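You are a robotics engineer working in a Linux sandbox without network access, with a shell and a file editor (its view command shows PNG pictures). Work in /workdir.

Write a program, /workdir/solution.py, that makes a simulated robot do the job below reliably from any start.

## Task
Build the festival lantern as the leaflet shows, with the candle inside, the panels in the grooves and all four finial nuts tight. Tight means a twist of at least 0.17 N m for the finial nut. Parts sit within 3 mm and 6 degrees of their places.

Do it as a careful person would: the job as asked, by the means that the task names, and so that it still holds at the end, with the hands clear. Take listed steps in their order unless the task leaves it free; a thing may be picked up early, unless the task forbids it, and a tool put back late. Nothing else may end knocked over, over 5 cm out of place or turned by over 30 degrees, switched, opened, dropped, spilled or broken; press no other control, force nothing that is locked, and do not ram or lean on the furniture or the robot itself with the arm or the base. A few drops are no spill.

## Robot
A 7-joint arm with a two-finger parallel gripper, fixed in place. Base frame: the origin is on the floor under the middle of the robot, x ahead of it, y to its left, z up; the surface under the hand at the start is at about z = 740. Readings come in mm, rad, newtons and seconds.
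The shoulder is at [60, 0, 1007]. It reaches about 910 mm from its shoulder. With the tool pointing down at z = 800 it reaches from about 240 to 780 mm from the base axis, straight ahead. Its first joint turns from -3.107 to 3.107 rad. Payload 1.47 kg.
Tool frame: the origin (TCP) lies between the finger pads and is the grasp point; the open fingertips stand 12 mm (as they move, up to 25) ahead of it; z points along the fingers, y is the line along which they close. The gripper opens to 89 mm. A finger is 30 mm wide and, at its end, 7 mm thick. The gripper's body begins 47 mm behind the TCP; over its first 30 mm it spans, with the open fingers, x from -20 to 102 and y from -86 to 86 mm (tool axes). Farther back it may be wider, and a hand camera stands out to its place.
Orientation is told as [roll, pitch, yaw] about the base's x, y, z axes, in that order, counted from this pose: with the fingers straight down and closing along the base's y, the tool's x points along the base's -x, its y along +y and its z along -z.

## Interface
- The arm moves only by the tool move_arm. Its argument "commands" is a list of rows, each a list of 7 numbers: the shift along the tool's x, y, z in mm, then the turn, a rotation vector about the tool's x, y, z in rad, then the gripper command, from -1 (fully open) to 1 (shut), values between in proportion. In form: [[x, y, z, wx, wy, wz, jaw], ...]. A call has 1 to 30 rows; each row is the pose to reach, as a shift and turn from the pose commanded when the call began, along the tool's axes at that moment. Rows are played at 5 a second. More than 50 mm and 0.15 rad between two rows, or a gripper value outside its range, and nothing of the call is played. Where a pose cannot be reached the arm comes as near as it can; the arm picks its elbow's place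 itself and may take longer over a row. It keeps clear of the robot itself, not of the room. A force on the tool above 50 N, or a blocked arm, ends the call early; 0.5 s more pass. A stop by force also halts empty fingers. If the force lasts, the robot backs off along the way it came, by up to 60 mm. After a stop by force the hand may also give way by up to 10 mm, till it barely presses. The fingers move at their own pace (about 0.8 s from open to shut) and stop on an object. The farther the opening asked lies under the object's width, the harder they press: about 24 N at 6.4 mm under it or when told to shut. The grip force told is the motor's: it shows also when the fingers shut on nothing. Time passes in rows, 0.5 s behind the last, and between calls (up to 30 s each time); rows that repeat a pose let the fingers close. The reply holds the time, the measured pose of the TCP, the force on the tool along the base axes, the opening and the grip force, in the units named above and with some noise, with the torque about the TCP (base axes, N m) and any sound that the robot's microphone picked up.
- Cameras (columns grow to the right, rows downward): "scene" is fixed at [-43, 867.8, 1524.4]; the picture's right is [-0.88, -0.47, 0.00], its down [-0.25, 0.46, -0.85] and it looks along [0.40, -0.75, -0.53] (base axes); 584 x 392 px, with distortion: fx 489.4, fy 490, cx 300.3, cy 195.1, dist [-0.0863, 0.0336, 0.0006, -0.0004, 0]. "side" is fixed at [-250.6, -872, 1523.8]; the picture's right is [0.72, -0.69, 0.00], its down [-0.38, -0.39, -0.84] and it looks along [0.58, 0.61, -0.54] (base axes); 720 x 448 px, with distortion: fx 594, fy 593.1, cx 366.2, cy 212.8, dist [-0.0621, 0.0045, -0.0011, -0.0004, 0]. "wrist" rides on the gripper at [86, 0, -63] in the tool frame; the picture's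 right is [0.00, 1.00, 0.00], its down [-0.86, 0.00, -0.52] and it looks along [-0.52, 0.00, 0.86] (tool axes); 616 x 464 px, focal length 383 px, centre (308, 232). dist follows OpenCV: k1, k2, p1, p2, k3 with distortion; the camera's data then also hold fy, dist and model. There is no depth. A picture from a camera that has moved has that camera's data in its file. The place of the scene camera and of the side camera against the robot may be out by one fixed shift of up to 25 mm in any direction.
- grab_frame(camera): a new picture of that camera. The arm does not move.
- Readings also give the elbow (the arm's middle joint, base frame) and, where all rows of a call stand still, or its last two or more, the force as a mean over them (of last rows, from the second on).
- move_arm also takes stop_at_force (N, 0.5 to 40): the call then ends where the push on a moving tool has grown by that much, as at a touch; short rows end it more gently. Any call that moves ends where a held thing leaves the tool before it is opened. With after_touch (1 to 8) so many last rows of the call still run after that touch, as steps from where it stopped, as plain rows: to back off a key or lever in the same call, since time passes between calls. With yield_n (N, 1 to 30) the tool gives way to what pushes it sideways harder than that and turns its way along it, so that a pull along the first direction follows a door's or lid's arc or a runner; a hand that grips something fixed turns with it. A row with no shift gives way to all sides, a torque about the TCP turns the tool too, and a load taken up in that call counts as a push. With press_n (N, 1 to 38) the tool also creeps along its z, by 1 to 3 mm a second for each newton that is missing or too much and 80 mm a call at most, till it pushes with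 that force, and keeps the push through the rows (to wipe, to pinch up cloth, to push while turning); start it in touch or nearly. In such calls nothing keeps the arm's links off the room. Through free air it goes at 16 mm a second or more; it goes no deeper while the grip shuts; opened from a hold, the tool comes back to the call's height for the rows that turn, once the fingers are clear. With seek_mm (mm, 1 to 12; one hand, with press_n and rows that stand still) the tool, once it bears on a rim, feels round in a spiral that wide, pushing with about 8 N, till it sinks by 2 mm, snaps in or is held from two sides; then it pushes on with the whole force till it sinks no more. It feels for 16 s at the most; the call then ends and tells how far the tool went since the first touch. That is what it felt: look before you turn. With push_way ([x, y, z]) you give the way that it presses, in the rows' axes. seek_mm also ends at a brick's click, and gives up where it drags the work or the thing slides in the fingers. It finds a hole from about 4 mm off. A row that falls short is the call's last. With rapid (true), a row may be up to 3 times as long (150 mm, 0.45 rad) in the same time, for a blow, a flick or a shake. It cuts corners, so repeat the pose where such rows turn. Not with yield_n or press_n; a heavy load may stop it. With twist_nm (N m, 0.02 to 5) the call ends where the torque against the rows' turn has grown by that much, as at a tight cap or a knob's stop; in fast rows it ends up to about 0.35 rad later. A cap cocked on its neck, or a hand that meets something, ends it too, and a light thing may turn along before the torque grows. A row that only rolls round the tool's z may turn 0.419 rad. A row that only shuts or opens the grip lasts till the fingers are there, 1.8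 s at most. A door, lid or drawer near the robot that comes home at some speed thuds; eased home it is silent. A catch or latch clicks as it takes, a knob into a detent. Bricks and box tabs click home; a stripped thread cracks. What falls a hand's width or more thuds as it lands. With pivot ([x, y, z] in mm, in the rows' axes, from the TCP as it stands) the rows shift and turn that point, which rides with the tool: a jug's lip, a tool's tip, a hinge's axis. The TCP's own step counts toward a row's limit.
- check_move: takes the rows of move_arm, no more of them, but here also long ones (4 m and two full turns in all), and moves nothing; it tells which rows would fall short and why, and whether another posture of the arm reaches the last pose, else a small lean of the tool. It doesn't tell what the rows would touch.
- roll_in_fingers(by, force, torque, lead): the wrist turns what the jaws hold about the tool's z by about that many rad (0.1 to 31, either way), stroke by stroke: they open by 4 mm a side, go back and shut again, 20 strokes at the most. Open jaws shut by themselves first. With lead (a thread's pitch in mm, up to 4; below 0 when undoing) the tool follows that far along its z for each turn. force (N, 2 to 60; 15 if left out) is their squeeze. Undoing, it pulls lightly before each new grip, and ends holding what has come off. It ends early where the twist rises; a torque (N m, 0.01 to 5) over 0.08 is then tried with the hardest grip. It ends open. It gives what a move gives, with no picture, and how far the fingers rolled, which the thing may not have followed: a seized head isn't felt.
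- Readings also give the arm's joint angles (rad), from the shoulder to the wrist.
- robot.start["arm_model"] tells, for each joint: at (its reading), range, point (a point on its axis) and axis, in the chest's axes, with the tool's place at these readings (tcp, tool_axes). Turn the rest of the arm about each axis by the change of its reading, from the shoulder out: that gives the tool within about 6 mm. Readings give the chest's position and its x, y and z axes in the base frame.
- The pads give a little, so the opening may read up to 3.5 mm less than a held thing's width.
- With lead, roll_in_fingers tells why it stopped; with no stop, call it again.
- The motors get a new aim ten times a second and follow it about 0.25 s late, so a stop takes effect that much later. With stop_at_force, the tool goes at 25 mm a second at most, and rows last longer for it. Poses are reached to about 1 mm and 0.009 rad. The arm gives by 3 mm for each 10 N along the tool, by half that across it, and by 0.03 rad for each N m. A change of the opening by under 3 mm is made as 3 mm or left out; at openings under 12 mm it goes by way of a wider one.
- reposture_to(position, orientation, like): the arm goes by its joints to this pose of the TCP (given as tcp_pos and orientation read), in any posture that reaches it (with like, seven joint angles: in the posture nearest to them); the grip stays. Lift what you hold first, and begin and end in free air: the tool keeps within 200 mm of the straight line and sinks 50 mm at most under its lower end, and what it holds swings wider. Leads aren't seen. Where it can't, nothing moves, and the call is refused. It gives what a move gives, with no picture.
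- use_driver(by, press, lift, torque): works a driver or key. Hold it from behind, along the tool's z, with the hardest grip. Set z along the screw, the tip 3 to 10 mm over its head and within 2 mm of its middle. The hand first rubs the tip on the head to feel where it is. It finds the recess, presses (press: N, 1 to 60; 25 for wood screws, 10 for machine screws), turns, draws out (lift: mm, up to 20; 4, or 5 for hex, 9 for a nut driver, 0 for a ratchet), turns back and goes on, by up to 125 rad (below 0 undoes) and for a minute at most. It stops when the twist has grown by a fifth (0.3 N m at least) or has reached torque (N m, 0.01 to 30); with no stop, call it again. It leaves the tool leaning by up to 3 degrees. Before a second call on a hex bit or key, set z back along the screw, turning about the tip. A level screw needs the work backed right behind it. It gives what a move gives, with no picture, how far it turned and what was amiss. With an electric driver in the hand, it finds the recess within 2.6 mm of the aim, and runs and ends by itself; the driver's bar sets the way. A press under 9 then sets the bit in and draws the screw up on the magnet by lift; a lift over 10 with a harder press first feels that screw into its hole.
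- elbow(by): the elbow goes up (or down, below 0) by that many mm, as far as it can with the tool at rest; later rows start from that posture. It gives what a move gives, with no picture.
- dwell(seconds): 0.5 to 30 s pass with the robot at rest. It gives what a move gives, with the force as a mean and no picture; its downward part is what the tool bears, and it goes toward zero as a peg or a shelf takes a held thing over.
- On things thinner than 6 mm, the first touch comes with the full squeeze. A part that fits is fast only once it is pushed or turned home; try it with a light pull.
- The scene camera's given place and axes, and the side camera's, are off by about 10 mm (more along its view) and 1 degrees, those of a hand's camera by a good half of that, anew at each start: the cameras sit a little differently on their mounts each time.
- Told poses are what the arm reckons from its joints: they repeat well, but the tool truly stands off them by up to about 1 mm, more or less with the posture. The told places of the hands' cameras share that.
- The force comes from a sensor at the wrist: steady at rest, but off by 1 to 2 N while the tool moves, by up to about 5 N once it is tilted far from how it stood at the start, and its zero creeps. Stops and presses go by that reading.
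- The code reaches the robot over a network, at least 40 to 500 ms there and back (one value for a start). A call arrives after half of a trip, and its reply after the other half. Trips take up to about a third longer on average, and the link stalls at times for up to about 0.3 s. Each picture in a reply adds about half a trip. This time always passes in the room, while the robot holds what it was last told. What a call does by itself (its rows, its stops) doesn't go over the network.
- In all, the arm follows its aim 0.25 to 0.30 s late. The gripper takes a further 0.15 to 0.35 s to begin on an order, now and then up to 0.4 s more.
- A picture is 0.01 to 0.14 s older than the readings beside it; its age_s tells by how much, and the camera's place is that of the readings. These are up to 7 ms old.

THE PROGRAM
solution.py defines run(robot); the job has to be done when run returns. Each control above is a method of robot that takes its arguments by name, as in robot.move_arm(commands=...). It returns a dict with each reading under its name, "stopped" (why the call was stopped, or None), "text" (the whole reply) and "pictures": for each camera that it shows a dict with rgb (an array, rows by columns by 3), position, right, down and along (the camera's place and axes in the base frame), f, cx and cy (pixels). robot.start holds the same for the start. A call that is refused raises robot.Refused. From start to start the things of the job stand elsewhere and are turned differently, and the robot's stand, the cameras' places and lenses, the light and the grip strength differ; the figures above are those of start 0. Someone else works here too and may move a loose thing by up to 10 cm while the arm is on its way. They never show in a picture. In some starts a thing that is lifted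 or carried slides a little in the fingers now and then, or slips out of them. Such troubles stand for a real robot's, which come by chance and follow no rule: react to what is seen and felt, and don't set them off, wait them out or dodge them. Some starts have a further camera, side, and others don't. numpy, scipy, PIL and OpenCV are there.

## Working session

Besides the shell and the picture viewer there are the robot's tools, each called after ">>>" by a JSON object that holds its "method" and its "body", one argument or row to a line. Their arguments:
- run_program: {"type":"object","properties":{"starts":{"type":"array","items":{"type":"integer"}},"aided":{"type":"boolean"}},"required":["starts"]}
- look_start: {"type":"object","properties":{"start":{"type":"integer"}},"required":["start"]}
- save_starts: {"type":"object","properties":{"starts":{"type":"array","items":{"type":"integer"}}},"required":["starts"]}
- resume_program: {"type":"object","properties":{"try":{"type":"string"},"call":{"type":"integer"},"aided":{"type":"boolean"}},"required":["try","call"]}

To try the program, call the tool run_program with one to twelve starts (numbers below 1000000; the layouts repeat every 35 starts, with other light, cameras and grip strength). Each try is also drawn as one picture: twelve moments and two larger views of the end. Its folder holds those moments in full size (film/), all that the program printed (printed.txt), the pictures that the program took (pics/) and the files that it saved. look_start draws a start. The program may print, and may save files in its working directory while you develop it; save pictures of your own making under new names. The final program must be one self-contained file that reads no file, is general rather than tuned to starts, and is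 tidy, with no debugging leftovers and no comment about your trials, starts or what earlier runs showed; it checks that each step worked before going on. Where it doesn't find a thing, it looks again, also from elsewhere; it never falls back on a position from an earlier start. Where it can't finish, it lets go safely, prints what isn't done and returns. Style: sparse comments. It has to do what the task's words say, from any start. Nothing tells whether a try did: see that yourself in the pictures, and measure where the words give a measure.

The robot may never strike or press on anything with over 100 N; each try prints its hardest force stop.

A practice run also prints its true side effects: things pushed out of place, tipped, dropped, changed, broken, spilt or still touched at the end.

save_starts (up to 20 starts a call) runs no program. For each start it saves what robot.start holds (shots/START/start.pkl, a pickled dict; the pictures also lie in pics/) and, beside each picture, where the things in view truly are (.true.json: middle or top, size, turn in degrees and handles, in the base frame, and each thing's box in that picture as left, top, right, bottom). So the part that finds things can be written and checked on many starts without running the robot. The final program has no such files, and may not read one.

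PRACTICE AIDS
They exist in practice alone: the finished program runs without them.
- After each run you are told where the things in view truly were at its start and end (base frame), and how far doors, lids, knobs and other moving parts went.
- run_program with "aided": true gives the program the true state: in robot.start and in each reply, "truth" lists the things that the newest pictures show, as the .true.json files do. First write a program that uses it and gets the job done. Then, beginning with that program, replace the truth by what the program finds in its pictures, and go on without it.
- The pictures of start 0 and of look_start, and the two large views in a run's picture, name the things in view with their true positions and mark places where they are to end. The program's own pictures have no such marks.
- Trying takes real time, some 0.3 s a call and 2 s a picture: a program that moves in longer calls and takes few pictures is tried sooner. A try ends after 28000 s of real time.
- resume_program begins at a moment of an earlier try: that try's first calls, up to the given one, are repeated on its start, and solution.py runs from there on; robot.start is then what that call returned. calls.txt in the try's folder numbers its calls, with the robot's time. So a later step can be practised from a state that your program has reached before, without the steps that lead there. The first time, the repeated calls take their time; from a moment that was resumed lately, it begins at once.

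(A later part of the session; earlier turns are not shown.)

```bash
cd /workdir && cat dev/p5.py
```

```text
# ---------------------------------------------------------------- the table and what stands on it

@dataclass(frozen=True)
class Handling:
    point: float    # height at which the pads take the part
    width: float
    grips: int      # ways round it that the fingers can close
    repeats: int    # turns in which it fits its seat
    entry: float    # how far it slides down into that seat
    top: float
    probe: float    # the opening at which the fingertips bear on its top
    rests: tuple    # the tilts at which it can be set down; None is about as it lies


HANDLING = {
    "base": Handling(31.5, 47.5, 4, 4, 0, ROD_TOP, 0, (0,)),
    "candle": Handling(24, 38, 24, 24, 6.5, 48, 22, (0, QUARTER, None)),
    "post": Handling(65, 19.5, 4, 1, 119, POST_HEIGHT, 12, (0, QUARTER, None)),
    "panel": Handling(63, 3, 2, 2, 95, PANEL_HEIGHT, 0, (QUARTER, None)),
    "roof": Handling(34, 22.5, 8, 4, 19, 55, 0, (0, None)),
    "nut": Handling(11, 24, 24, 24, 7.3, 24, 0, (0, *NUT_RESTS[1:3], None)),
}
EDGEWISE = 2 * PANEL_HALF
# Further points at which the pads may take a fallen part.
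MAKESHIFT = {"post": [(0, 0, 50), (0, 0, 85)], "panel": [(x, 0, z) for x in (-27, 0, 27) for z in (47, 80)]}
THREAD = 6.2
SEATS = {
    "candle": [flat(0, 0, 22)],
    "post": [C @ flat(0, 0, 22, np.pi) for C in CORNERS],
    "panel": [flat(0, 0, 0, k * QUARTER) @ flat(0, ROD_AT, 27) for k in range(4)],
    "roof": [flat(0, 0, 122)],
    "nut": [lifted(C, 127.5) for C in CORNERS],
}
CHEEKS = box(-31, 31, -8, 8, 0, 14)
BODIES = {
    "base": [PLINTH] + [c for c, _ in RODS],
    "candle": [c for c, _ in CANDLE],
    "post": [c for c, _ in POST],
    "panel": [c for c, _ in PANEL],
    "roof": [ROOF_PLATE[0][0], np.vstack([slab(36, 36), slab(14, 14, flat(0, 0, 22))]),
             lathe((11, 20), (11, 55), n=12)],
    "nut": [lathe((7, 0), (12, 4), (12, 14.5), (2, 24), n=12)],
    "post rack": [box(-60, 60, -60, 60, 0, BOARD)] + [apply(S, lathe((2.5, 0), (2.5, 18), n=6)) for S in POST_SEATS],
    "panel rack": [box(-50, 50, -95, 95, 0, BOARD)] + [apply(S, CHEEKS) for S in PANEL_SEATS],
    "nut board": [box(-25, 25, -100, 100, 0, BOARD),
                  *(lathe((2, 10), (2, 21), at=(0, y), n=6) for y in (-75, -25, 25, 75))],
    "leaflet": [np.vstack([box(-212, 212, -2, 165, 0, 0), box(-212, 212, 156, 162, 275, 275)])],
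}
CLOUDS = {kind: surface(bodies, 12 if kind == "leaflet" else 5) for kind, bodies in BODIES.items()}
BOARDS = ("post rack", "panel rack", "nut board")
ALIKE = {"candle": ("candle", "leaflet"), "post": ("base", "post", "panel rack", "leaflet"),
         "panel": ("panel", "roof", "leaflet"), "roof": ("panel", "roof", "leaflet")}
SPARE = 19.0


@dataclass(eq=False)
class Thing:
    kind: str
    T: np.ndarray
    astray: bool = False

    @property
    def cloud(self):
        return apply(self.T, CLOUDS[self.kind])

    @property
    def bodies(self):
        return [apply(self.T, corners) for corners in BODIES[self.kind]]

    @property
    def middle(self):
        return apply(self.T, (0, 0, HANDLING[self.kind].top / 2))

    @property
    def upright(self):
        return tilt_of(self.T) < 0.1

    def flipped(self):
        """A post or a panel is the same from either end."""
        return Thing(self.kind, self.T @ pose((0, 0, HANDLING[self.kind].top), (np.pi, 0, 0)))


@dataclass
class Grip:
    """How the fingers hold a part: the tool's pose in the part's frame, and the width between the pads."""
    kind: str
    tool: np.ndarray
    width: float

    def part(self, T):
        return Thing(self.kind, T @ inv(self.tool))

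    @property
    def open(self):
        return min(self.width + SPARE, WIDEST)

    def sight(self, view, T):
        """Sees how a part hangs that can turn between the pads: the roof by its knob, a panel by its edges."""
        pads, part = T @ pose((0, 0, fingertip(self.width) - 6)), self.part(T).T
        view.hand = view.hand[:2]
        shape = [(apply(inv(pads) @ part, corners), material) for corners, material in SHAPES[self.kind]]
        leeway, turns = {"roof": ((3, 3, 5, 0.02, 0.02, 0.1), [0]),
                         "panel": ((0, 0, 5, 0.1, 0.1, 0.1), [0, -0.1, 0.1, -0.2, 0.2])}[self.kind]
        fits = [fit([view], shape, lifted(pads @ pose(w=(0, turn, 0)), -slid), leeway, reaches=(14, 8, 4, 2.5))
                for slid in (0, 5, 10) for turn in turns]
        seen, share, _ = max(fits, key=lambda f: f[1] * f[2])
        if share > 0.5:
            self.tool = inv(seen @ inv(pads) @ part) @ T


@dataclass
class Plan:
    """The tool's poses where it takes a part and where that is in place, and how far above this it must let go."""
    grip: Grip
    take: np.ndarray
    leave: np.ndarray
    early: float


def bounds(kind):
    low, high = CLOUDS[kind].min(0), CLOUDS[kind].max(0)
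    return np.array([[low[0], high[0], 0, high[1], low[2], high[2]]])


def lowest(T, *gaps, parts=slice(None)):
    boxes = np.vstack([hand_boxes(gap)[parts] for gap in gaps])
    boxes[:, 2] = -boxes[:, 3]
    return T[2, 3] + np.minimum(boxes[:, 0::2] * T[2, :3], boxes[:, 1::2] * T[2, :3]).sum(1).min()


def room(cloud, T, boxes):
    """The distance from boxes at a pose to a cloud, up to 35; below 0 if they overlap."""
    P = inv(T)[:3, :3] @ cloud.T + inv(T)[:3, 3:]
    P[1] = np.abs(P[1])
    low, high = boxes.T[0::2, :, None], boxes.T[1::2, :, None]
    P = P[:, None, ((P > low.min(1) - 35) & (P < high.max(1) + 35)).all(0)]
    beyond = np.maximum(low - P, P - high)
    depth = beyond.max(0).min(initial=35)
    return depth if depth <= 0 else np.sqrt((np.maximum(beyond, 0) ** 2).sum(0).min(initial=35 ** 2))


def grips(part, pitch, fallen):
    """Ways to take a part, pitched about the closing line from straight down, as (drawback, tool pose, grip)."""
    h, heights = HANDLING[part.kind], part.cloud[:, 2]
    points = [(0, 0, h.point)] + MAKESHIFT.get(part.kind, []) * fallen
    around = lathe((1, 0), n=h.grips) @ flat(0, 0, 0, QUARTER)[:3, :3]
    holds = [(3 * (k > 0), point, part.T[:3, :3] @ way, h.width, 5) for k, point in enumerate(points) for way in around]
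    if part.kind == "panel":
        holds += [(4 + (84 - z) / 6, (0, 0, z), side * part.T[:3, 0], EDGEWISE, 12)
                  for z in [84] + [70, 55] * fallen for side in (1, -1)]
    if part.kind == "nut" and fallen:
        holds += [(15, NUT_MIDDLE, way, h.width, 5) for way in around]
    floor = heights.min() + np.interp(np.ptp(heights), (3, 20), (-0.5, 2.5))
    for drawback, point, closing, width, leeway in holds:
        if abs(closing[2]) < 0.75:
            pad = (-np.clip(12 * np.sin(pitch), -7, 7), 0, fingertip(width) - 8)
            T = downward(apply(part.T, point), np.arctan2(closing[0], -closing[1]))
            T = T @ pose(w=(-np.arcsin(closing[2]), 0, 0)) @ pose(w=(0, pitch, 0)) @ inv(pose(pad))
            short = max(0, floor - lowest(T, width, min(width + SPARE, WIDEST)))
            if short < leeway:
                T = backed(T, short)
                yield drawback + 6 * (abs(pitch) + abs(closing[2])), T, Grip(part.kind, inv(part.T) @ T, width)


class World:
    """What is known to be on the table, and the ways for the hand that follow from it."""

    def __init__(self, chain):
        self.chain, self.loose = chain, []
        self.base = self.ground = self.spots = None
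        self.fitted = {kind: [] for kind in SEATS}

    def vacant(self, kind):
        return [k for k in range(len(SEATS[kind])) if k not in self.fitted[kind]]

    def seated(self, kind, seat, rise=0.0):
        return Thing(kind, lifted(self.base.T @ SEATS[kind][seat], rise))

    def others(self, part=None):
        lantern = [self.base] + [self.seated(kind, k) for kind in SEATS for k in self.fitted[kind]] if self.base else []
        return [t for t in lantern + self.loose if t is not part]

    def cloud(self, without=None):
        return np.vstack([np.zeros((0, 3))] + [t.cloud for t in self.others(without)])

    def outside(self, points):
        """How far points lie outside the part of the table where the things stood."""
        return (points[..., :2] @ self.ground[:, :2].T + self.ground[:, 2]).max(-1)

    # finding things

    def take_stock(self, views, wanted=None):
        """Finds all the loose things anew. A `wanted` kind is also sought where it may have fallen."""
        before, self.loose = self.loose, []

        def find(kind, least, count=1):
            hidden = [X for t in self.others() if kind != "nut" or t.kind not in BOARDS for X in t.bodies]
            places = spot(views, PLANS[kind], count, res=4 if kind == "leaflet" else 3, hidden=hidden)
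            found = [Thing(kind, T) for score, T in places if score > least]
            found = found or [t for t in before if t.kind == kind and kind not in SEATS]
            self.loose += found
            return found

        def fill(racks, kind, seats, material, points, judge):
            for rack, S in itertools.product(racks, seats):
                seen = np.array([v.levels(material, apply(rack.T @ S, points)[None]).mean() for v in views])
                if not np.isfinite(seen).any() or judge(seen) > 0.33:
                    self.loose.append(Thing(kind, rack.T @ S))

        find("leaflet", 0.4 if self.ground is None else 0.55)
        if self.vacant("roof"):
            find("roof", 0.55)
        posts, _, panels = find("post rack", 0.5), find("nut board", 0.6), find("panel rack", 0.3)
        if self.vacant("post"):
            fill(posts, "post", POST_SEATS, "dark", lathe((8, 1), n=8), np.nanmin)
        if self.vacant("panel"):
            fill(panels, "panel", PANEL_SEATS, "red", box(-30, 30, 0, 0, 80, 86), np.nanmedian)
        if self.vacant("candle"):
            find("candle", 0.45)
        if self.vacant("nut"):
            find("nut", 0.35, len(self.vacant("nut")))
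        for kind in SEATS if wanted else ():
            missing = len(self.vacant(kind)) - sum(t.kind == kind for t in self.loose)
            for _ in range(max(missing, kind == wanted and len(SEATS[kind]) > 1)):
                if not self.find_stray(kind, views):
                    break

    def find_ground(self, views):
        """Notes where the things stand, and the spots in easy reach amid them or well inside the bare table."""
        self.ground = ConvexHull(self.cloud()[:, :2]).equations
        xs, ys = np.arange(-250, 1050, 5), np.arange(-900, 1000, 5)
        grid = np.stack([*np.meshgrid(xs, ys), np.full((len(ys), len(xs)), TABLE)], -1)
        bare = plan_view(views, "table", TABLE, xs, ys, [X for t in self.others() for X in t.bodies]) > 0.7
        beyond = self.outside(grid)
        table = cv2.medianBlur((bare | (beyond < 12)).astype(np.uint8), 5)
        inside = (beyond < -30) | ((cv2.distanceTransform(table, cv2.DIST_L2, 5) > 13) & (beyond < 160))
        self.spots = np.array([p for p in grid[::6, ::6][inside[::6, ::6]] if 330 < radius(p) < 675])

    def find_stray(self, kind, views):
        if kind != "nut":
            T = self.locate(kind, views, lambda points: self.outside(points) < 150)
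        elif self.fitted["roof"]:
            hidden = [X for t in self.others() if t.kind == "nut" for X in t.bodies]
            roof = self.seated("nut", 0).T[2, 3]
            score, T = spot(views, PLANS["nut"], near=self.base.T, within=100, res=2.0, hidden=hidden, floor=roof)[0]
            T = T if score > 0.35 and np.abs((inv(self.base.T) @ T)[:2, 3]).max() < 69 else None
        else:
            T = None
        if T is not None:
            self.loose.append(Thing(kind, T, astray=True))
        return T is not None

    def search(self, kind, views, without=None):
        others = self.others(without)
        return Search(kind, views, [X for t in others if t.kind in ALIKE[kind] for X in t.bodies],
                      [X for t in others if t.kind not in BOARDS for X in t.bodies])

    def locate(self, kind, views, allowed, without=None):
        """A part's pose however it lies, told with its upper end as its top and its x side the most level; or None."""
        cloud = self.cloud(without)

        def supported(T):
            height = Thing(kind, T).cloud[:, 2].min() - TABLE
            return -3 < height < 3 or (height > 0 and room(cloud, T, bounds(kind)) < 5)

        T = self.search(kind, views, without).find(allowed, supported)
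        if T is None:
            return None
        if kind in ("post", "panel") and T[2, 2] < 0:
            T = Thing(kind, T).flipped().T
        if kind in ("candle", "post"):
            turn = np.arctan2(T[2, 0], T[2, 1])
            if kind == "post" and abs(T[2, 2]) >= 0.1:
                turn = round(turn / QUARTER) * QUARTER
            T = T @ flat(0, 0, 0, -turn)
        self.loose = [t for t in self.loose if t is without or t.kind != kind or room(t.cloud, T, bounds(kind)) > -3]
        return T

    def measure(self, part, views, known=False):
        """An upright part's or a nut's pose from close views, or None if it isn't about where it was thought to be."""
        if part.kind == "nut":
            floor = TABLE if part.middle[2] < TABLE + 80 else self.seated("nut", 0).T[2, 3]
            score, T = spot(views, PLANS["nut"], near=pose(part.middle), within=30, res=1.5, floor=floor)[0]
            if score < 0.35:
                return None
            if known:
                middle = fit(views, BALL, pose(apply(part.T, NUT_MIDDLE)), ROUND, reaches=(14, 8, 5, 5))[0]
                return nudged(part.T, middle[:3, 3] - apply(part.T, NUT_MIDDLE))
            T, score = nut_pose(views, T)
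            return T if score > 6 else None
        shape, leeway = {"candle": (CANDLE, ROUND), "post": (POST_TOP, ROUND), "roof": (ROOF, ON_TABLE),
                         "panel": (PANEL, (30, 30, 2, 0.02, 0.02, 0.1)), "base": (BASE, ON_TABLE)}[part.kind]
        near = [t for t in self.others(part) if apart(t.T, part.T) < 180 and t.kind not in BOARDS + ("leaflet",)]
        hidden = [] if part.kind == "post" else [X for t in near for X in t.bodies]
        if part.kind == "panel":
            hidden.append(apply(part.T, CHEEKS))
        T, share, _ = best_fit(views, shape, flat(*part.T[:3, 3], yaw_of(part.T)), leeway, hidden)
        clearly = 1.0
        if part.kind == "post" and not known:
            T, clearly = groove_side(views, T, np.radians(np.arange(0, 360, 4)))
        if share <= 0.55 or clearly <= 0.35:
            return None
        return flat(*Thing(part.kind, T).middle[:2], part.T[2, 3], yaw_of(T))

    def still_there(self, part, view):
        if part.upright or part.kind == "nut":
            T = self.measure(part, [view], known=True)
            return T is not None and apart(T, part.T) < 4
        return self.search(part.kind, [view], part).score(part.T) > -0.05

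    def lantern_shape(self):
        """What shows best of the lantern as far as it is built, in the base's frame."""
        if self.fitted["roof"]:
            return [(apply(SEATS["roof"][0], corners), material) for corners, material in ROOF_PLATE]
< truncated lines 317-332 >
... fits = [self.fit_lantern(views, guess) for guess in [self.base.T] + self.lantern_guesses(views)]
            T, share, _ = max(fits, key=lambda f: f[1] * f[2])
        if share < 0.4:
            raise Setback("the lantern isn't to be seen")
        if self.lantern_shift(T) > 2:
            self.base.T = T

    def lantern_guesses(self, views):
        """Poses near the last known one at which the lantern's edges all lie on its colours."""
        squares = [(65, 3), (62, 21)] + [(67, 125)] * len(self.fitted["roof"])
        edges = [border((w, 0, 0), (0, w, 0), 6) + z * UP for w, z in squares]
        edges += [apply(SEATS["post"][k], PROBES["post"]["brown"][::2]) for k in self.fitted["post"]]
        moves, found = np.mgrid[-150:151:5, -150:151:5, 0:1].reshape(3, -1).T, []
        for turn in np.linspace(-0.75, 0.75, 13):
            T = nudged(self.base.T, turn=(0, 0, turn))
            X = apply(T, np.vstack(edges)) + moves[:, None]
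            scores = sum(np.nansum(v.levels("lantern", X) - 0.6, 1) for v in views)
            found += [(scores[k], nudged(T, moves[k])) for k in np.argsort(-scores)[:150]]
        guesses = []
        for _, T in sorted(found, key=lambda f: -f[0]):
            if len(guesses) < 3 and all(apart(T, other) > 25 for other in guesses):
                guesses.append(T)
        return guesses

    # ways for the hand

    def climb(self, T, height, free=lambda T: True):
        """Poses from T up to a height, shifted aside where the reach or the room demands; None if that fails."""
        path = [T]
        while T[2, 3] < height - 0.01:
            T = lifted(T, min(25, height - T[2, 3]))
            a = azimuth(T[:3, 3])
            inward = np.sign(450 - radius(T[:3, 3])) * np.array([np.cos(a), np.sin(a), 0])
            shifts = [d * inward for d in range(0, 41, 5)] + list(lathe((8, 0), (16, 0), n=8))
            T = next((U for U in (nudged(T, d) for d in shifts) if self.chain.joints(U) is not None and free(U)), None)
            if T is None:
                return None
            path.append(T)
        return path

    def route(self, A, q, B, gaps, grip):
        """The ways up from A, across, and down to B, as low as they are clear."""
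        if apart(A, B) < 4 and np.linalg.norm(rotvec(inv(A) @ B)) < 0.06:
            return ([B], [], []) if B[2, 3] > A[2, 3] else ([], [], [B])
        cloud = self.cloud()

        def clearance(T, gap):
            hand = room(cloud, T, hand_boxes(gap))
            return min(hand, room(cloud, grip.part(T).T, bounds(grip.kind))) if grip else hand

        def bottom(T):
            return min(lowest(T, gaps[1]), grip.part(T).cloud[:, 2].min() if grip else np.inf) - TABLE

        def clear(T):
            return bottom(T) > (35 if grip else 115) and clearance(T, max(gaps)) > (28 if grip else 22)

        def fall(path):
            return sum(np.linalg.norm(T[:3, 3] - S[:3, 3]) * bottom(T) for S, T in zip(path, path[1:]))

        def rise(T, gap, level):
            least = min(15, clearance(T, gap) - 3)
            return self.climb(T, T[2, 3] + level - bottom(T), lambda U: clearance(U, gap) > least)

        for level in (125, 175, 220, 265, 310):
            up, down = rise(A, gaps[0], level), rise(B, gaps[1], level)
            if up is None or down is None or self.chain.joints(down[-1]) is None:
                continue
            start = self.chain.joints(up[-1])
            start = q if start is None or (len(up) == 1 and not grip) else start
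            swings = [self.swing(start, down[-1], bow) for bow in ((0, -70, 70, -140, 140) if grip else (0,))]
            swings = [swing for swing in swings if swing and all(map(clear, swing))]
            if swings and grip:
                return [], min((self.sagged(up + swing + down[-2::-1], clear) for swing in swings), key=fall), []
            if swings:
                return up[1:], swings[0], down[-2::-1]
        raise Setback("there is no clear way for the hand")

    def swing(self, q, B, bow):
        """The tool's poses as the joints turn evenly from q to B, bowed sideways; None if off the table or too far."""
        turn, chord = self.chain.joints(B) - q, B[:3, 3] - self.chain.forward(q)[0][:3, 3]
        side = np.cross(UP, chord) / (np.hypot(*chord[:2]) + 1)
        steps = 2 + int(max((np.linalg.norm(chord) + 2 * abs(bow)) / 28, np.abs(turn).max() / 0.15))
        path = [nudged(self.chain.forward(q + t * turn)[0], bow * np.sin(np.pi * t) * side)
                for t in np.arange(1, steps) / steps]
        if not bow or all(self.outside(T[:3, 3]) < 10 and self.chain.joints(T) is not None for T in path[::2]):
            return path + [B]

    def sagged(self, path, clear):
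        """A path let down wherever that is clear, so that what slips out has not far to fall."""
        heights = []
        for T in path:
            drop = next(d for d in itertools.count(0, 15) if not clear(lifted(T, -d - 15)))
            heights.append(T[2, 3] - (drop if drop and self.chain.joints(lifted(T, -drop)) is not None else 0))
        low = [lifted(T, min(0, max(heights[k:k + 3]) - T[2, 3])) for k, T in enumerate(path[1:-1])]
        return [T for before, T in zip(path[:1] + low, low) if mismatch(before, T) > 8] + path[-1:]

    def viewpoint(self, cloud, target, heading, distance):
        """A tool pose that points at a target from about that far, or None."""
        for back, lean in itertools.product((0, 50, 100), (0, 0.2, 0.4, 0.6, 0.8)):
            T = leaned(downward(target, heading), lean) @ pose((0, 0, -distance - back))
            if self.chain.joints(lifted(T, 20)) is not None and self.chain.joints(T) is not None:
                if room(cloud, T, hand_boxes(WIDEST)) > 30:
                    return T

    def all_round(self, target, distance, turn=0.0):
        """Up to four tool poses from which the camera sees a point from all sides."""
        cloud, headings = self.cloud(), azimuth(target) + turn + np.array([-2.4, -0.8, 0.8, 2.4])
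        return [T for T in (self.viewpoint(cloud, target, heading, distance) for heading in headings) if T is not None]

    def two_sides(self, target, headings, distance):
        """Two tool poses from which the camera has a free sight of a point, from different sides."""
        cloud, found = self.cloud(), []
        beyond = cloud[(np.linalg.norm(cloud - target, axis=1) > 45) & (cloud[:, 2] > target[2] + 10)] - target
        for heading in headings:
            T = self.viewpoint(cloud, target, heading, distance)
            if T is not None:
                sight = apply(T, CAMERA_AT) - target
                blocked = (np.linalg.norm(np.cross(beyond, sight), axis=1) < 18 * np.linalg.norm(sight)).any()
                drawback = 2 * blocked + np.linalg.norm(sight) / 100 + 0.2 * abs(wrap(heading - azimuth(target)))
                found.append((drawback, heading, T))
        if len(found) < 2:
            raise Setback("the camera can't get a view")
        pair = min(itertools.combinations(found, 2),
                   key=lambda f: f[0][0] + f[1][0] + abs(abs(wrap(f[0][1] - f[1][1])) - QUARTER))
        return [T for _, _, T in pair]

    def strain(self, cloud, T, gap, rise):
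        """How awkward it is for the hand to stand at T and to rise from there."""
        clear = np.inf
        for height in (0, 60, 30, 15):
            clear = min(clear, room(cloud, backed(T, height), hand_boxes(gap)))
            if clear < 1.5:
                return np.inf
        q = self.chain.joints(T)
        if q is None or self.chain.joints(lifted(T, rise)) is None:
            return np.inf
        return max(0, 15 / clear - 1) + 0.3 * (q[6] / np.pi) ** 2

    def best_place(self, cloud, grip, take, places, entry):
        """The cost and the plan of the easiest of some places for a part that is held so."""
        least, best = np.inf, None
        # Fingers on a panel's edges have to stay above the rods.
        over_rods = entry > 50 and grip.width == EDGEWISE
        floor, leeway, parts = (TABLE + ROD_TOP + 4, 60, slice(2)) if over_rods else (TABLE + 1.5, 9, slice(None))
        for place in places:
            leave = place @ grip.tool
            early = max(0, floor - lowest(leave, grip.open, grip.width, parts=parts))
            if early < leeway and leave[2, 2] < -0.45:
                cost = 3 * early / leeway + self.strain(cloud, lifted(leave, early), grip.open - 4, entry + 30 - early)
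                if entry and grip.kind == "panel":
                    # The far side first, then the near one: a fallen panel goes in best at the flanks.
                    bearing = np.cos(np.arctan2(*(place - self.base.T)[1::-1, 3]) - azimuth(self.base.middle))
                    cost += 2 - 1.5 * abs(bearing) - 0.5 * bearing
                if cost < least:
                    least, best = cost, Plan(grip, take, leave, early)
        return least, best

    def plan(self, part, places, entry, steepest=60):
        """The easiest grip that serves both where the part is and at one of the places, or None."""
        cloud, best, least = self.cloud(part), None, np.inf
        fallen = not part.upright
        ends = [part, part.flipped()] if part.kind in ("post", "panel") and fallen else [part]
        for pitch in np.radians(sorted(range(-steepest, steepest + 1, 10), key=abs)):
            takes = [(drawback + self.strain(cloud, T, grip.open, 30), T, grip)
                     for end in ends for drawback, T, grip in grips(end, pitch, fallen) if drawback < least]
            for cost, take, grip in sorted(takes, key=lambda t: t[0])[:6]:
                if cost < least:
                    more, plan = self.best_place(cloud, grip, take, places, entry)
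                    if cost + more < least:
                        best, least = plan, cost + more
        return best

    def seat_places(self, kind):
        repeats = HANDLING[kind].repeats
        return [self.seated(kind, k, THREAD * (kind == "nut")).T @ flat(0, 0, 0, 2 * np.pi * j / repeats)
                for k in self.vacant(kind) for j in range(repeats)]

    def into_seat(self, part):
        if part.upright or part.kind in ("panel", "roof"):
            steepest = 30 if part.kind == "nut" else 60
            return self.plan(part, self.seat_places(part.kind), HANDLING[part.kind].entry, steepest)

    def table_places(self, part, rest):
        """Roomy places on the table, not far off its way, for a part at a tilt."""
        cloud, kind = self.cloud(part), part.kind

        def drawback(p):
            detour = apart(pose(p), part.T) + apart(pose(p), self.base.T)
            return 0.15 * detour + 0.2 * max(0, self.outside(p)) - min(np.linalg.norm(cloud - p, axis=1).min(), 110)

        chosen = []
        for p in sorted(self.spots, key=drawback):
            if len(chosen) < (10 if rest else 5) and all(np.linalg.norm(p - other) > 70 for other in chosen):
                chosen.append(p)
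        tipped = Thing(kind, part.T if rest is None else pose(w=(rest, 0, 0)))
        if rest is None and kind == "panel" and abs(part.T[2, 1]) < 0.5:
            # Let go at a slant, a panel falls flat.
            axis = np.cross(part.T[:3, 1], UP)
            tipped.T = nudged(part.T, turn=axis * (np.copysign(0.55, part.T[2, 1]) - part.T[2, 1]))
        tipped = nudged(tipped.T, (*-tipped.middle[:2], -tipped.cloud[:, 2].min()))
        places = [flat(*p, azimuth(p) + turn) @ tipped for p in chosen for turn in np.arange(12) * np.pi / 6]
        places = [T for T in places if room(cloud, T, bounds(kind)) > 15]
        return self.promising(part, places) if rest and places else places

    def promising(self, part, places):
        """Those of some places at which a lying part offers a grip that sets it upright."""
        cloud, kind = self.cloud(part), part.kind
        if kind == "panel":
            goals = self.seat_places(kind), HANDLING[kind].entry
        else:
            goals = self.table_places(part, 0)[::2], 0
        useful = [grip for pitch in np.radians(range(-60, 61, 10))
                  for _, T, grip in grips(Thing(kind, places[0]), pitch, False)
                  if abs(T[2, 1]) < 0.1 and self.best_place(cloud, grip, None, *goals)[1]]

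        def serves(T, grip):
            return all(self.strain(cloud, nudged(T, turn=turn * UP) @ grip.tool, grip.open, 70) < 1.5
                       for turn in (-0.1, 0.1))

        return [T for T in places if any(serves(T, grip) for grip in useful)]

    def onto_table(self, part):
        """A way to set a part down in easy reach, as nearly upright as one grip allows."""
        plans = (self.plan(part, self.table_places(part, rest), 0) for rest in HANDLING[part.kind].rests)
        return next(filter(None, plans), None)

    def way_out(self, part, choice):
        """Where the shut fingertips can bear on a part, and a shift that drags it into the open."""
        cloud, own, middle = self.cloud(part), part.cloud, part.middle
        top = own[np.linalg.norm(own[:, :2] - middle[:2], axis=1) < 10, 2].max()
        behind = pose((0, 0, -fingertip(0)))
        touches = [nudged(downward([*middle[:2], top], azimuth(middle) + k * np.pi / 4), turn=lean) @ behind
                   for lean in [(0, 0, 0), *lathe((0.3, 0), (0.6, 0), n=8)] for k in range(-3, 4)]
        touches = [T for T in touches if self.strain(cloud, T, 0, 45) < 5]
        shares = np.linspace(0, 1, 6)

        def drawback(shift):
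            rooms = np.array([room(cloud, nudged(part.T, t * shift + 4 * UP), bounds(part.kind)) for t in shares[1:]])
            awkward = max(0, abs(radius(middle + shift) - 480) - 150) + max(0, self.outside(middle + shift))
            return 30 * (rooms < 1.5).sum() - rooms[-1] + 0.3 * awkward + 0.05 * np.linalg.norm(shift)

        for shift in sorted(lathe((50, 0), (88, 0), n=12), key=drawback)[choice:]:
            for T in touches:
                if all(self.strain(cloud, nudged(T, t * shift), 0, 30) < 5 for t in shares[1:]):
                    return T, shift
        raise Setback(f"the hand can't get at the {part.kind}")

    def within_reach(self):
        """The nearest pose of the base, by a clear way, at which an upright hand reaches all the rods."""
        cloud = self.cloud(self.base)
        moves = itertools.product(range(-180, 181, 12), range(-180, 181, 12), (0, -0.25, 0.25, -0.5, 0.5))
        for x, y, turn in sorted(moves, key=lambda m: np.hypot(m[0], m[1]) + 60 * abs(m[2])):
            goal = nudged(self.base.T, (x, y, 0), (0, 0, turn))
            if farthest_rod(goal) < EASY_REACH - 12 and room(cloud, goal, bounds("base")) > 20:
                least = min(12, room(cloud, self.base.T, bounds("base")) - 3)
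                if all(room(cloud, T, bounds("base")) > least for T in stepped(self.base.T, goal, 15)):
                    return goal
        raise Setback("there is no room to bring the base nearer")


def farthest_rod(base):
    return max(radius((base @ C)[:3, 3]) for C in CORNERS)
```

```bash
cd /workdir && sed -n 314,336p dev/p5.py; cat dev/p6.py
```

```text
        """What shows best of the lantern as far as it is built, in the base's frame."""
        if self.fitted["roof"]:
            return [(apply(SEATS["roof"][0], corners), material) for corners, material in ROOF_PLATE]
        parts = [(apply(SEATS[kind][k], corners), None if kind == "candle" else "dark")
                 for kind in ("candle", "post", "panel") for k in self.fitted[kind] for corners in BODIES[kind]]
        return parts + ([(PLINTH, "dark")] + RODS if self.fitted["post"] else BASE)

    def fit_lantern(self, views, T, method=best_fit):
        hidden = [X for t in self.loose if t.kind in SEATS and apart(t.T, T) < 250 for X in t.bodies]
        return method(views, self.lantern_shape(), T, ON_TABLE, hidden)

    def lantern_shift(self, T):
        return max(apart(T @ C, self.base.T @ C) for C in CORNERS)

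    def find_lantern(self, views):
        """Follows the lantern if it has been moved."""
        T, share, _ = self.fit_lantern(views, self.base.T, fit)
        if share < 0.6:
            fits = [self.fit_lantern(views, guess) for guess in [self.base.T] + self.lantern_guesses(views)]
            T, share, _ = max(fits, key=lambda f: f[1] * f[2])
        if share < 0.4:
            raise Setback("the lantern isn't to be seen")
        if self.lantern_shift(T) > 2:


# ---------------------------------------------------------------- the job

SEARCH = np.vstack([np.zeros(3), lathe((1.3, 0), n=6), lathe((2.6, 0), n=12)])
VIEW_DISTANCE = {"candle": 110, "post": 90, "panel": 90, "roof": 110, "nut": 125, "base": 80}
SLIDE = 25.0    # allowance for a part that has slid down in the fingers
PITCH = 1.0
FIRM, TIGHT = 0.3, 0.21
TRIES = 8


class Job:
    def __init__(self, robot):
        self.robot, self.arm = robot, Arm(robot)
        self.world = World(self.arm.chain)
        self.eye = self.grip = self.lost_at = None
        self.rounds = self.misses = 0
        self.bias, self.tight = np.zeros(3), set()

    # moving and looking

    def check_hold(self):
        grip = self.grip
        if grip and (self.arm.squeeze < 4 or abs(self.arm.gap - grip.width) > min(4, grip.width / 2)):
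            self.lost_at = grip.part(self.arm.T).middle
            self.release()
            raise Lost(f"the {grip.kind} has left the fingers")

    def expect_free(self, stopped):
        self.check_hold()
        if stopped:
            raise Setback(f"a move was {stopped}")

    def travel(self, T, gap=WIDEST):
        """Up, over and down to T. An empty hand opens to `gap` on the way."""
        arm = self.arm
        up, across, down = self.world.route(arm.aim, arm.q, T, (arm.gap, arm.gap if self.grip else gap), self.grip)
        self.expect_free(arm.follow(up, step=30))
        if self.grip:
            self.expect_free(arm.follow(across, step=35))
        else:
            arm.open(gap)
            self.expect_free(across and arm.swing(across))
        self.expect_free(arm.follow(down, step=12, rest=1, stop_at_force=8) if down else arm.follow([T]))

    def snap(self, T=None):
        if T is not None:
            self.travel(T)
        hand = [apply(self.arm.T, X) for X in fingers(self.arm.gap)]
        if self.grip:
            hand += self.grip.part(self.arm.T).bodies
        return self.robot.grab_frame(camera="wrist")["pictures"]["wrist"], hand

    def look(self, T=None):
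        return View(*self.snap(T), self.eye)

    def survey(self):
        """Looks over the whole table, from other places each time, and finds everything on it."""
        world = self.world
        ring, offset = ((520, 0), (520, 12), (560, 6), (500, -7))[self.rounds % 4]
        self.rounds += 1
        angles = np.radians(np.arange(-55, 96, 25) + offset)
        shots = [self.snap(leaned(downward([SHOULDER[0] + ring * np.cos(a), ring * np.sin(a), TABLE + 440], a), 0.54))
                 for a in angles[::1 if azimuth(self.arm.p) < angles.mean() else -1]]
        self.eye = self.eye or Eye([picture["rgb"] for picture, _ in shots])
        views = [View(*shot, self.eye) for shot in shots]
        if world.ground is None:
            return self.find_base(views)
        world.find_lantern(views)
        x, y, _ = world.base.middle if self.lost_at is None else self.lost_at
        views += [self.look(T) for T in world.all_round(np.array([x, y, TABLE + 40]), 230, 0.5 * self.misses)]
        world.take_stock(views, self.wanted())

    def find_base(self, views):
        """Finds the bare base, and corrects the camera's place by views all round it."""
        world = self.world
        score, T = max((spot([v], PLANS["base"])[0] for v in views), key=lambda found: found[0])
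        if score < 0.15:
            raise Setback("the base isn't to be seen")
        world.base = Thing("base", T)
        world.take_stock(views)
        close = [self.look(P) for P in world.all_round(T[:3, 3] + 30 * UP, 180)]
        world.base.T, share = calibrate(self.eye, views + close, T)
        if share < 0.6:
            self.eye.fix = np.eye(4)
            raise Setback("the views of the base don't agree")
        world.take_stock(views)
        world.find_ground(views)

    def check_lantern(self):
        """Measures the lantern anew unless, seen from where the hand is, it stands where it is thought to."""
        if self.grip.kind != "roof":
            T, share, _ = self.world.fit_lantern([self.look()], self.world.base.T, fit)
            if share < 0.45 or self.world.lantern_shift(T) > 1.8:
                self.measure_lantern()

    def check_hang(self):
        if self.grip.kind == "roof" or self.grip.width == EDGEWISE:
            self.grip.sight(self.look(), self.arm.T)

    def measure_lantern(self):
        world, target = self.world, self.world.base.middle
        views = [self.look(T) for T in world.two_sides(target, azimuth(target) + np.arange(-3, 4) * np.pi / 4, 220)]
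        T, share, _ = world.fit_lantern(views, world.base.T)
        if share < 0.45:
            raise Setback("the lantern isn't where it was")
        if world.lantern_shift(T) > 1.2:
            world.base.T, self.bias = T, np.zeros(3)

    def examine(self, part):
        """Takes a close look at a part and corrects its pose; searches round it if it doesn't stand there."""
        world, views = self.world, []
        for searched in (False, True):
            if part.upright or part.kind == "nut":
                top = part.middle + HANDLING[part.kind].top / 2 * UP
                headings = azimuth(top) + np.arange(-3, 4) * np.pi / 4 + 0.3 * (self.misses % 3 + searched)
                if part.kind == "panel":
                    headings = yaw_of(part.T) + QUARTER * np.arange(4)
                views = [self.look(T) for T in world.two_sides(top, headings, VIEW_DISTANCE[part.kind])]
                T = world.measure(part, views)
                if T is not None:
                    part.T = T
                    return
            elif searched:
                return
            if searched or part.kind not in PROBES:
                break
            views += [self.look(T) for T in world.all_round(part.middle, 140, 0.5 * self.misses)]
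            T = world.locate(part.kind, views, lambda points: np.linalg.norm(points - part.middle, axis=1) < 100, part)
            if T is None:
                break
            part.T = T
        raise Setback(f"the {part.kind} isn't where it was")

    # handling

    def take(self, part, plan, lift=25, look=True):
        arm, world, grip, h = self.arm, self.world, plan.grip, HANDLING[part.kind]
        way = world.climb(backed(plan.take, 30), plan.take[2, 3] + h.top - h.point + 48)
        if way is None:
            raise Setback(f"the {part.kind} is out of reach")
        self.travel(way[-1], grip.open)
        if look and self.misses < 4 and not world.still_there(part, self.look()):
            raise Setback(f"the {part.kind} has moved")
        self.expect_free(arm.follow(way[::-1] + [plan.take], step=4, stop_at_force=5))
        arm.open(0)
        if abs(arm.gap - grip.width) > min(3.5, grip.width / 2):
            arm.open(grip.open)
            raise Setback(f"the fingers didn't get the {part.kind}")
        if part.kind == "nut":
            # Eased, the fingers don't snap shut on the dome of a nut that slips.
            arm.open(min(arm.gap - 1.5, grip.width - 2))
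        self.grip, world.loose = grip, [t for t in world.loose if t is not part]
        self.expect_free(arm.follow([backed(plan.take, lift)], step=8))

    def release(self):
        self.arm.open(self.grip.width + SPARE - 4)
        self.grip = None

    def lower(self, T, marks, end=-9):
        """Straight down to the height `end` over T, slowly near the marked heights. True if it met something."""
        heights, h = [], self.arm.aim[2, 3] - T[2, 3]
        while h > end:
            h = max(end, h - (1.5 if any(-5 < h - mark < 20 for mark in marks) else 5))
            heights.append(h)
        stopped = self.arm.follow([lifted(T, h) for h in heights], stop_at_force=6)
        self.check_hold()
        return bool(stopped)

    def set_down(self, plan):
        self.travel(lifted(plan.leave, SLIDE + 15))
        if not self.lower(plan.leave, (0,)):
            raise Setback(f"the {self.grip.kind} found no table under it")
        part = self.grip.part(plan.leave)
        self.world.loose.append(part)
        self.release()
        self.expect_free(self.arm.follow([backed(self.arm.aim, 20)], step=10))
        return part

    def put_aside(self):
        world, kind = self.world, self.grip.kind
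        for rest in (0, *HANDLING[kind].rests):
            places = world.table_places(self.grip.part(self.arm.T), rest)
            plan = world.best_place(world.cloud(), self.grip, None, places, 0)[1]
            if plan:
                return self.set_down(plan)
        raise Setback(f"there is no room to put the {kind} down")

    def bring_base_near(self):
        """Moves the bare base to where an upright hand reaches its farthest rod."""
        world = self.world
        plan = world.plan(world.base, [world.within_reach()], 0, 20)
        if plan is None:
            raise Setback("the base is out of reach")
        self.take(world.base, plan, lift=12)
        try:
            self.expect_free(self.arm.follow([lifted(plan.leave, 12)], step=8, rest=1))
        finally:
            if self.grip:
                self.lower(lifted(self.arm.aim, plan.leave[2, 3] - self.arm.aim[2, 3]), (0,))
                T = self.grip.part(self.arm.aim).T
                world.base.T = flat(*T[:2, 3], TABLE, yaw_of(T))
                self.release()
        self.examine(world.base)

    def drag(self, part, choice):
        """Draws a part that offers no grip into the open, under the shut fingertips."""
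        arm = self.arm
        T, shift = self.world.way_out(part, choice)
        self.travel(lifted(T, 20), 0)
        if not self.lower(T, (0,)):
            raise Setback(f"the {part.kind} isn't under the fingertips")
        arm.follow([nudged(arm.aim, shift)], step=3, press_n=4, push_way=(-arm.aim[2, :3]).tolist())
        arm.aim, part.T = arm.T, nudged(part.T, shift)
        self.expect_free(arm.follow([lifted(arm.aim, 25)], step=10))

    def fetch(self, kind):
        """Takes a part in a grip that serves for its seat, first setting it up, nearer or freer if need be."""
        world = self.world
        parts = sorted((t for t in world.loose if t.kind == kind), key=lambda t: (not t.astray, radius(t.middle)))
        if not parts:
            raise Setback(f"no {kind} is to be seen")
        first = self.misses // 2 % len(parts)
        parts = parts[first:] + parts[:first]
        for turn in range(6):
            for part in parts:
                self.examine(part)
                plan = world.into_seat(part)
                if plan:
                    return self.take(part, plan)
                plan = world.onto_table(part)
                if plan:
                    self.take(part, plan)
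                    parts = [self.set_down(plan)]
                    break
            else:
                parts = [max(parts, key=lambda t: t.astray)]
                self.drag(parts[0], turn + self.misses // 2)
        raise Setback(f"the hand gets no good grip on the {kind}")

    def choose_seat(self):
        """The seat for the held part, the plan for it, and the tool's pose over it."""
        world, grip = self.world, self.grip
        entry = HANDLING[grip.kind].entry
        plan = world.best_place(world.cloud(), grip, None, world.seat_places(grip.kind), entry)[1]
        if plan is None:
            raise Setback(f"the hand can't bring the {grip.kind} to its seat")
        place = grip.part(plan.leave).T
        seat = min(world.vacant(grip.kind), key=lambda k: apart(world.seated(grip.kind, k).T, place))
        slide = min(SLIDE, HANDLING[grip.kind].top / 2)
        return seat, plan, lifted(plan.leave, slide + max(entry + 5, TABLE + ROD_TOP - place[2, 3]))

    def feel_in(self, plan):
        """Lowers the held part into its seat, trying all round till it goes in. Gives how high the tool stays."""
        arm, kind, T = self.arm, self.grip.kind, plan.leave
        entry = rim = HANDLING[kind].entry
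        # In a shallow seat a part that has slid stops as high as one on the rim, so the rim is felt too.
        shallow = entry < SLIDE
        for offset in [SEARCH[0], 4.5 * T[:3, 1]] * shallow + list(SEARCH):
            aim = nudged(T, self.bias + offset)
            self.expect_free(arm.follow([lifted(aim, arm.aim[2, 3] - T[2, 3])], step=10))
            if not self.lower(aim, (entry, 0), plan.early or -9) and not plan.early:
                raise Setback(f"the {kind} found no seat")
            high = arm.p[2] - T[2, 3]
            if high < rim - min(0.5 * entry, 30):
                self.bias = self.bias + offset / 2
                return high
            rim = max(rim, high) if shallow else rim
            self.expect_free(arm.follow([lifted(arm.aim, 3 + entry * shallow)], step=10))
        raise Setback(f"the {kind} doesn't go in")

    def upright_at(self, point, gap):
        """An upright tool pose at a point of the lantern, turned as the hand is if that is there already."""
        arm, cloud = self.arm, self.world.cloud()
        if apart(arm.aim, pose(point)) < 8 and tilt_of(arm.aim) > np.pi - 0.03:
            return downward(point + self.bias, yaw_of(arm.aim))
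        choices = [downward(point + self.bias, yaw_of(self.world.base.T) + k * QUARTER) for k in range(4)]
        return min(choices, key=lambda T: self.world.strain(cloud, lifted(T, 12), gap, 30))

    def excess(self, part, most):
        """Feels with the fingertips how far a part stands above its pose, which is `most` at the most."""
        arm, h = self.arm, HANDLING[part.kind]
        T = self.upright_at(apply(part.T, (0, 0, h.top + fingertip(h.probe))), h.probe)
        highest = Thing(part.kind, lifted(part.T, most))
        self.world.loose.append(highest)
        try:
            self.travel(lifted(T, most + 12), h.probe)
        finally:
            self.world.loose.remove(highest)
        high = arm.p[2] - T[2, 3] if self.lower(T, (0, most)) else -np.inf
        self.expect_free(arm.follow([lifted(arm.aim, 12)], step=12))
        return high

    def install(self):
        """Seats the held part in the lantern and makes sure that it is down."""
        world, kind = self.world, self.grip.kind
        seat, plan, over = self.choose_seat()
        try:
            self.travel(over)
            for check in (self.check_lantern, self.check_hang):
                check()
                seat, plan, over = self.choose_seat()
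                if mismatch(over, self.arm.aim) > 0.1:
                    self.travel(over)
            high = self.feel_in(plan)
            self.release()
        except Lost:
            if apart(self.arm.T, over) > 8:
                raise
            high = min(HANDLING[kind].entry, 50)
        if high > 1.5:
            part = world.seated(kind, seat, THREAD * (kind == "nut"))
            high = self.excess(part, high)
            if abs(high) > 2:
                self.lost_at, part.T = part.middle, lifted(part.T, max(high, 0))
                plan = world.into_seat(part) if high > 0 else None
                if plan:
                    self.take(part, plan, look=False)
                raise Setback(f"the {kind} isn't down in its seat")
        world.fitted[kind].append(seat)

    def tighten(self, seat):
        """Runs a nut down its rod, tightens it, and feels that it has come down onto the roof."""
        arm, nut, h = self.arm, self.world.seated("nut", seat), HANDLING["nut"]
        home = self.upright_at(apply(nut.T, (0, 0, 28)), h.width + SPARE - 4)
        self.travel(lifted(home, THREAD), h.width + SPARE - 4)
        arm.open(0)
        if abs(arm.gap - h.width) > 3.5:
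            arm.open(h.width + SPARE)
            self.world.fitted["nut"].remove(seat)
            raise Setback("the nut isn't on its rod")

        def holds(angle, torque):
            stuck = "twist" in (arm.roll(angle, force=15, torque=torque, lead=PITCH) or "")
            self.expect_free(arm.follow([lifted(home, 0.5 if stuck else max(0.5, arm.p[2] - home[2, 3]))], step=10))
            return stuck

        if self.misses > 1:
            holds(-2 * np.pi, FIRM)
        # The pads may slip short of the firm twist; the nut must then at least bear the lesser one.
        run_down = any(holds(18, TIGHT) for _ in range(3))
        if not run_down or not any(holds(1.5, torque) for torque in (FIRM, FIRM, TIGHT, TIGHT, TIGHT)):
            raise Setback("the nut doesn't get tight")
        if abs(self.excess(nut, THREAD)) > 2:
            raise Setback("the nut binds before it is down")
        self.tight.add(seat)

    # the whole

    def wanted(self):
        return next((kind for kind in SEATS if self.world.vacant(kind)), None)

    def progress(self):
        return sum(map(len, self.world.fitted.values())) + len(self.tight)

    def undone(self):
        counts = {f"{kind} to be fitted": len(self.world.vacant(kind)) for kind in SEATS}
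        counts["nut to be tightened"] = len(SEATS["nut"]) - len(self.tight)
        return [f"{count} x {what}" for what, count in counts.items() if count]

    def advance(self):
        world = self.world
        slack = set(world.fitted["nut"]) - self.tight
        if self.grip:
            self.install()
        elif slack:
            self.tighten(min(slack))
        elif not self.progress() and farthest_rod(world.base.T) > EASY_REACH:
            self.bring_base_near()
        else:
            if self.wanted() == "roof":
                self.measure_lantern()
            self.fetch(self.wanted())

    def build(self):
        """Goes on step by step. After a setback it frees the hand, looks at everything again and tries anew."""
        self.arm.follow(self.world.climb(self.arm.aim, TABLE + 380) or [])
        unsure, farthest = True, 0
        while self.undone() and self.misses < TRIES:
            try:
                if unsure:
                    if self.grip and self.grip.kind != "panel":
                        self.put_aside()
                    self.survey()
                    unsure = False
                self.advance()
            except Exception as why:
                print(f"Setback: {why}")
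                unsure, self.misses = True, self.misses + 1
            if self.progress() > farthest:
                farthest, self.misses, self.lost_at = self.progress(), 0, None

    def step_back(self):
        arm = self.arm
        if self.grip:
            try:
                self.put_aside()
            except Exception as why:
                print(f"Setback: {why}")
        if self.grip:
            arm.follow([lifted(arm.aim, TABLE - arm.p[2])], step=4, stop_at_force=6)
            self.release()
        arm.follow(self.world.climb(arm.aim, TABLE + 300) or [], step=25)
        arm.open(WIDEST)


def run(robot):
    job = Job(robot)
    job.build()
    job.step_back()
    if job.undone():
        print("Not done: " + ", ".join(job.undone()))
```

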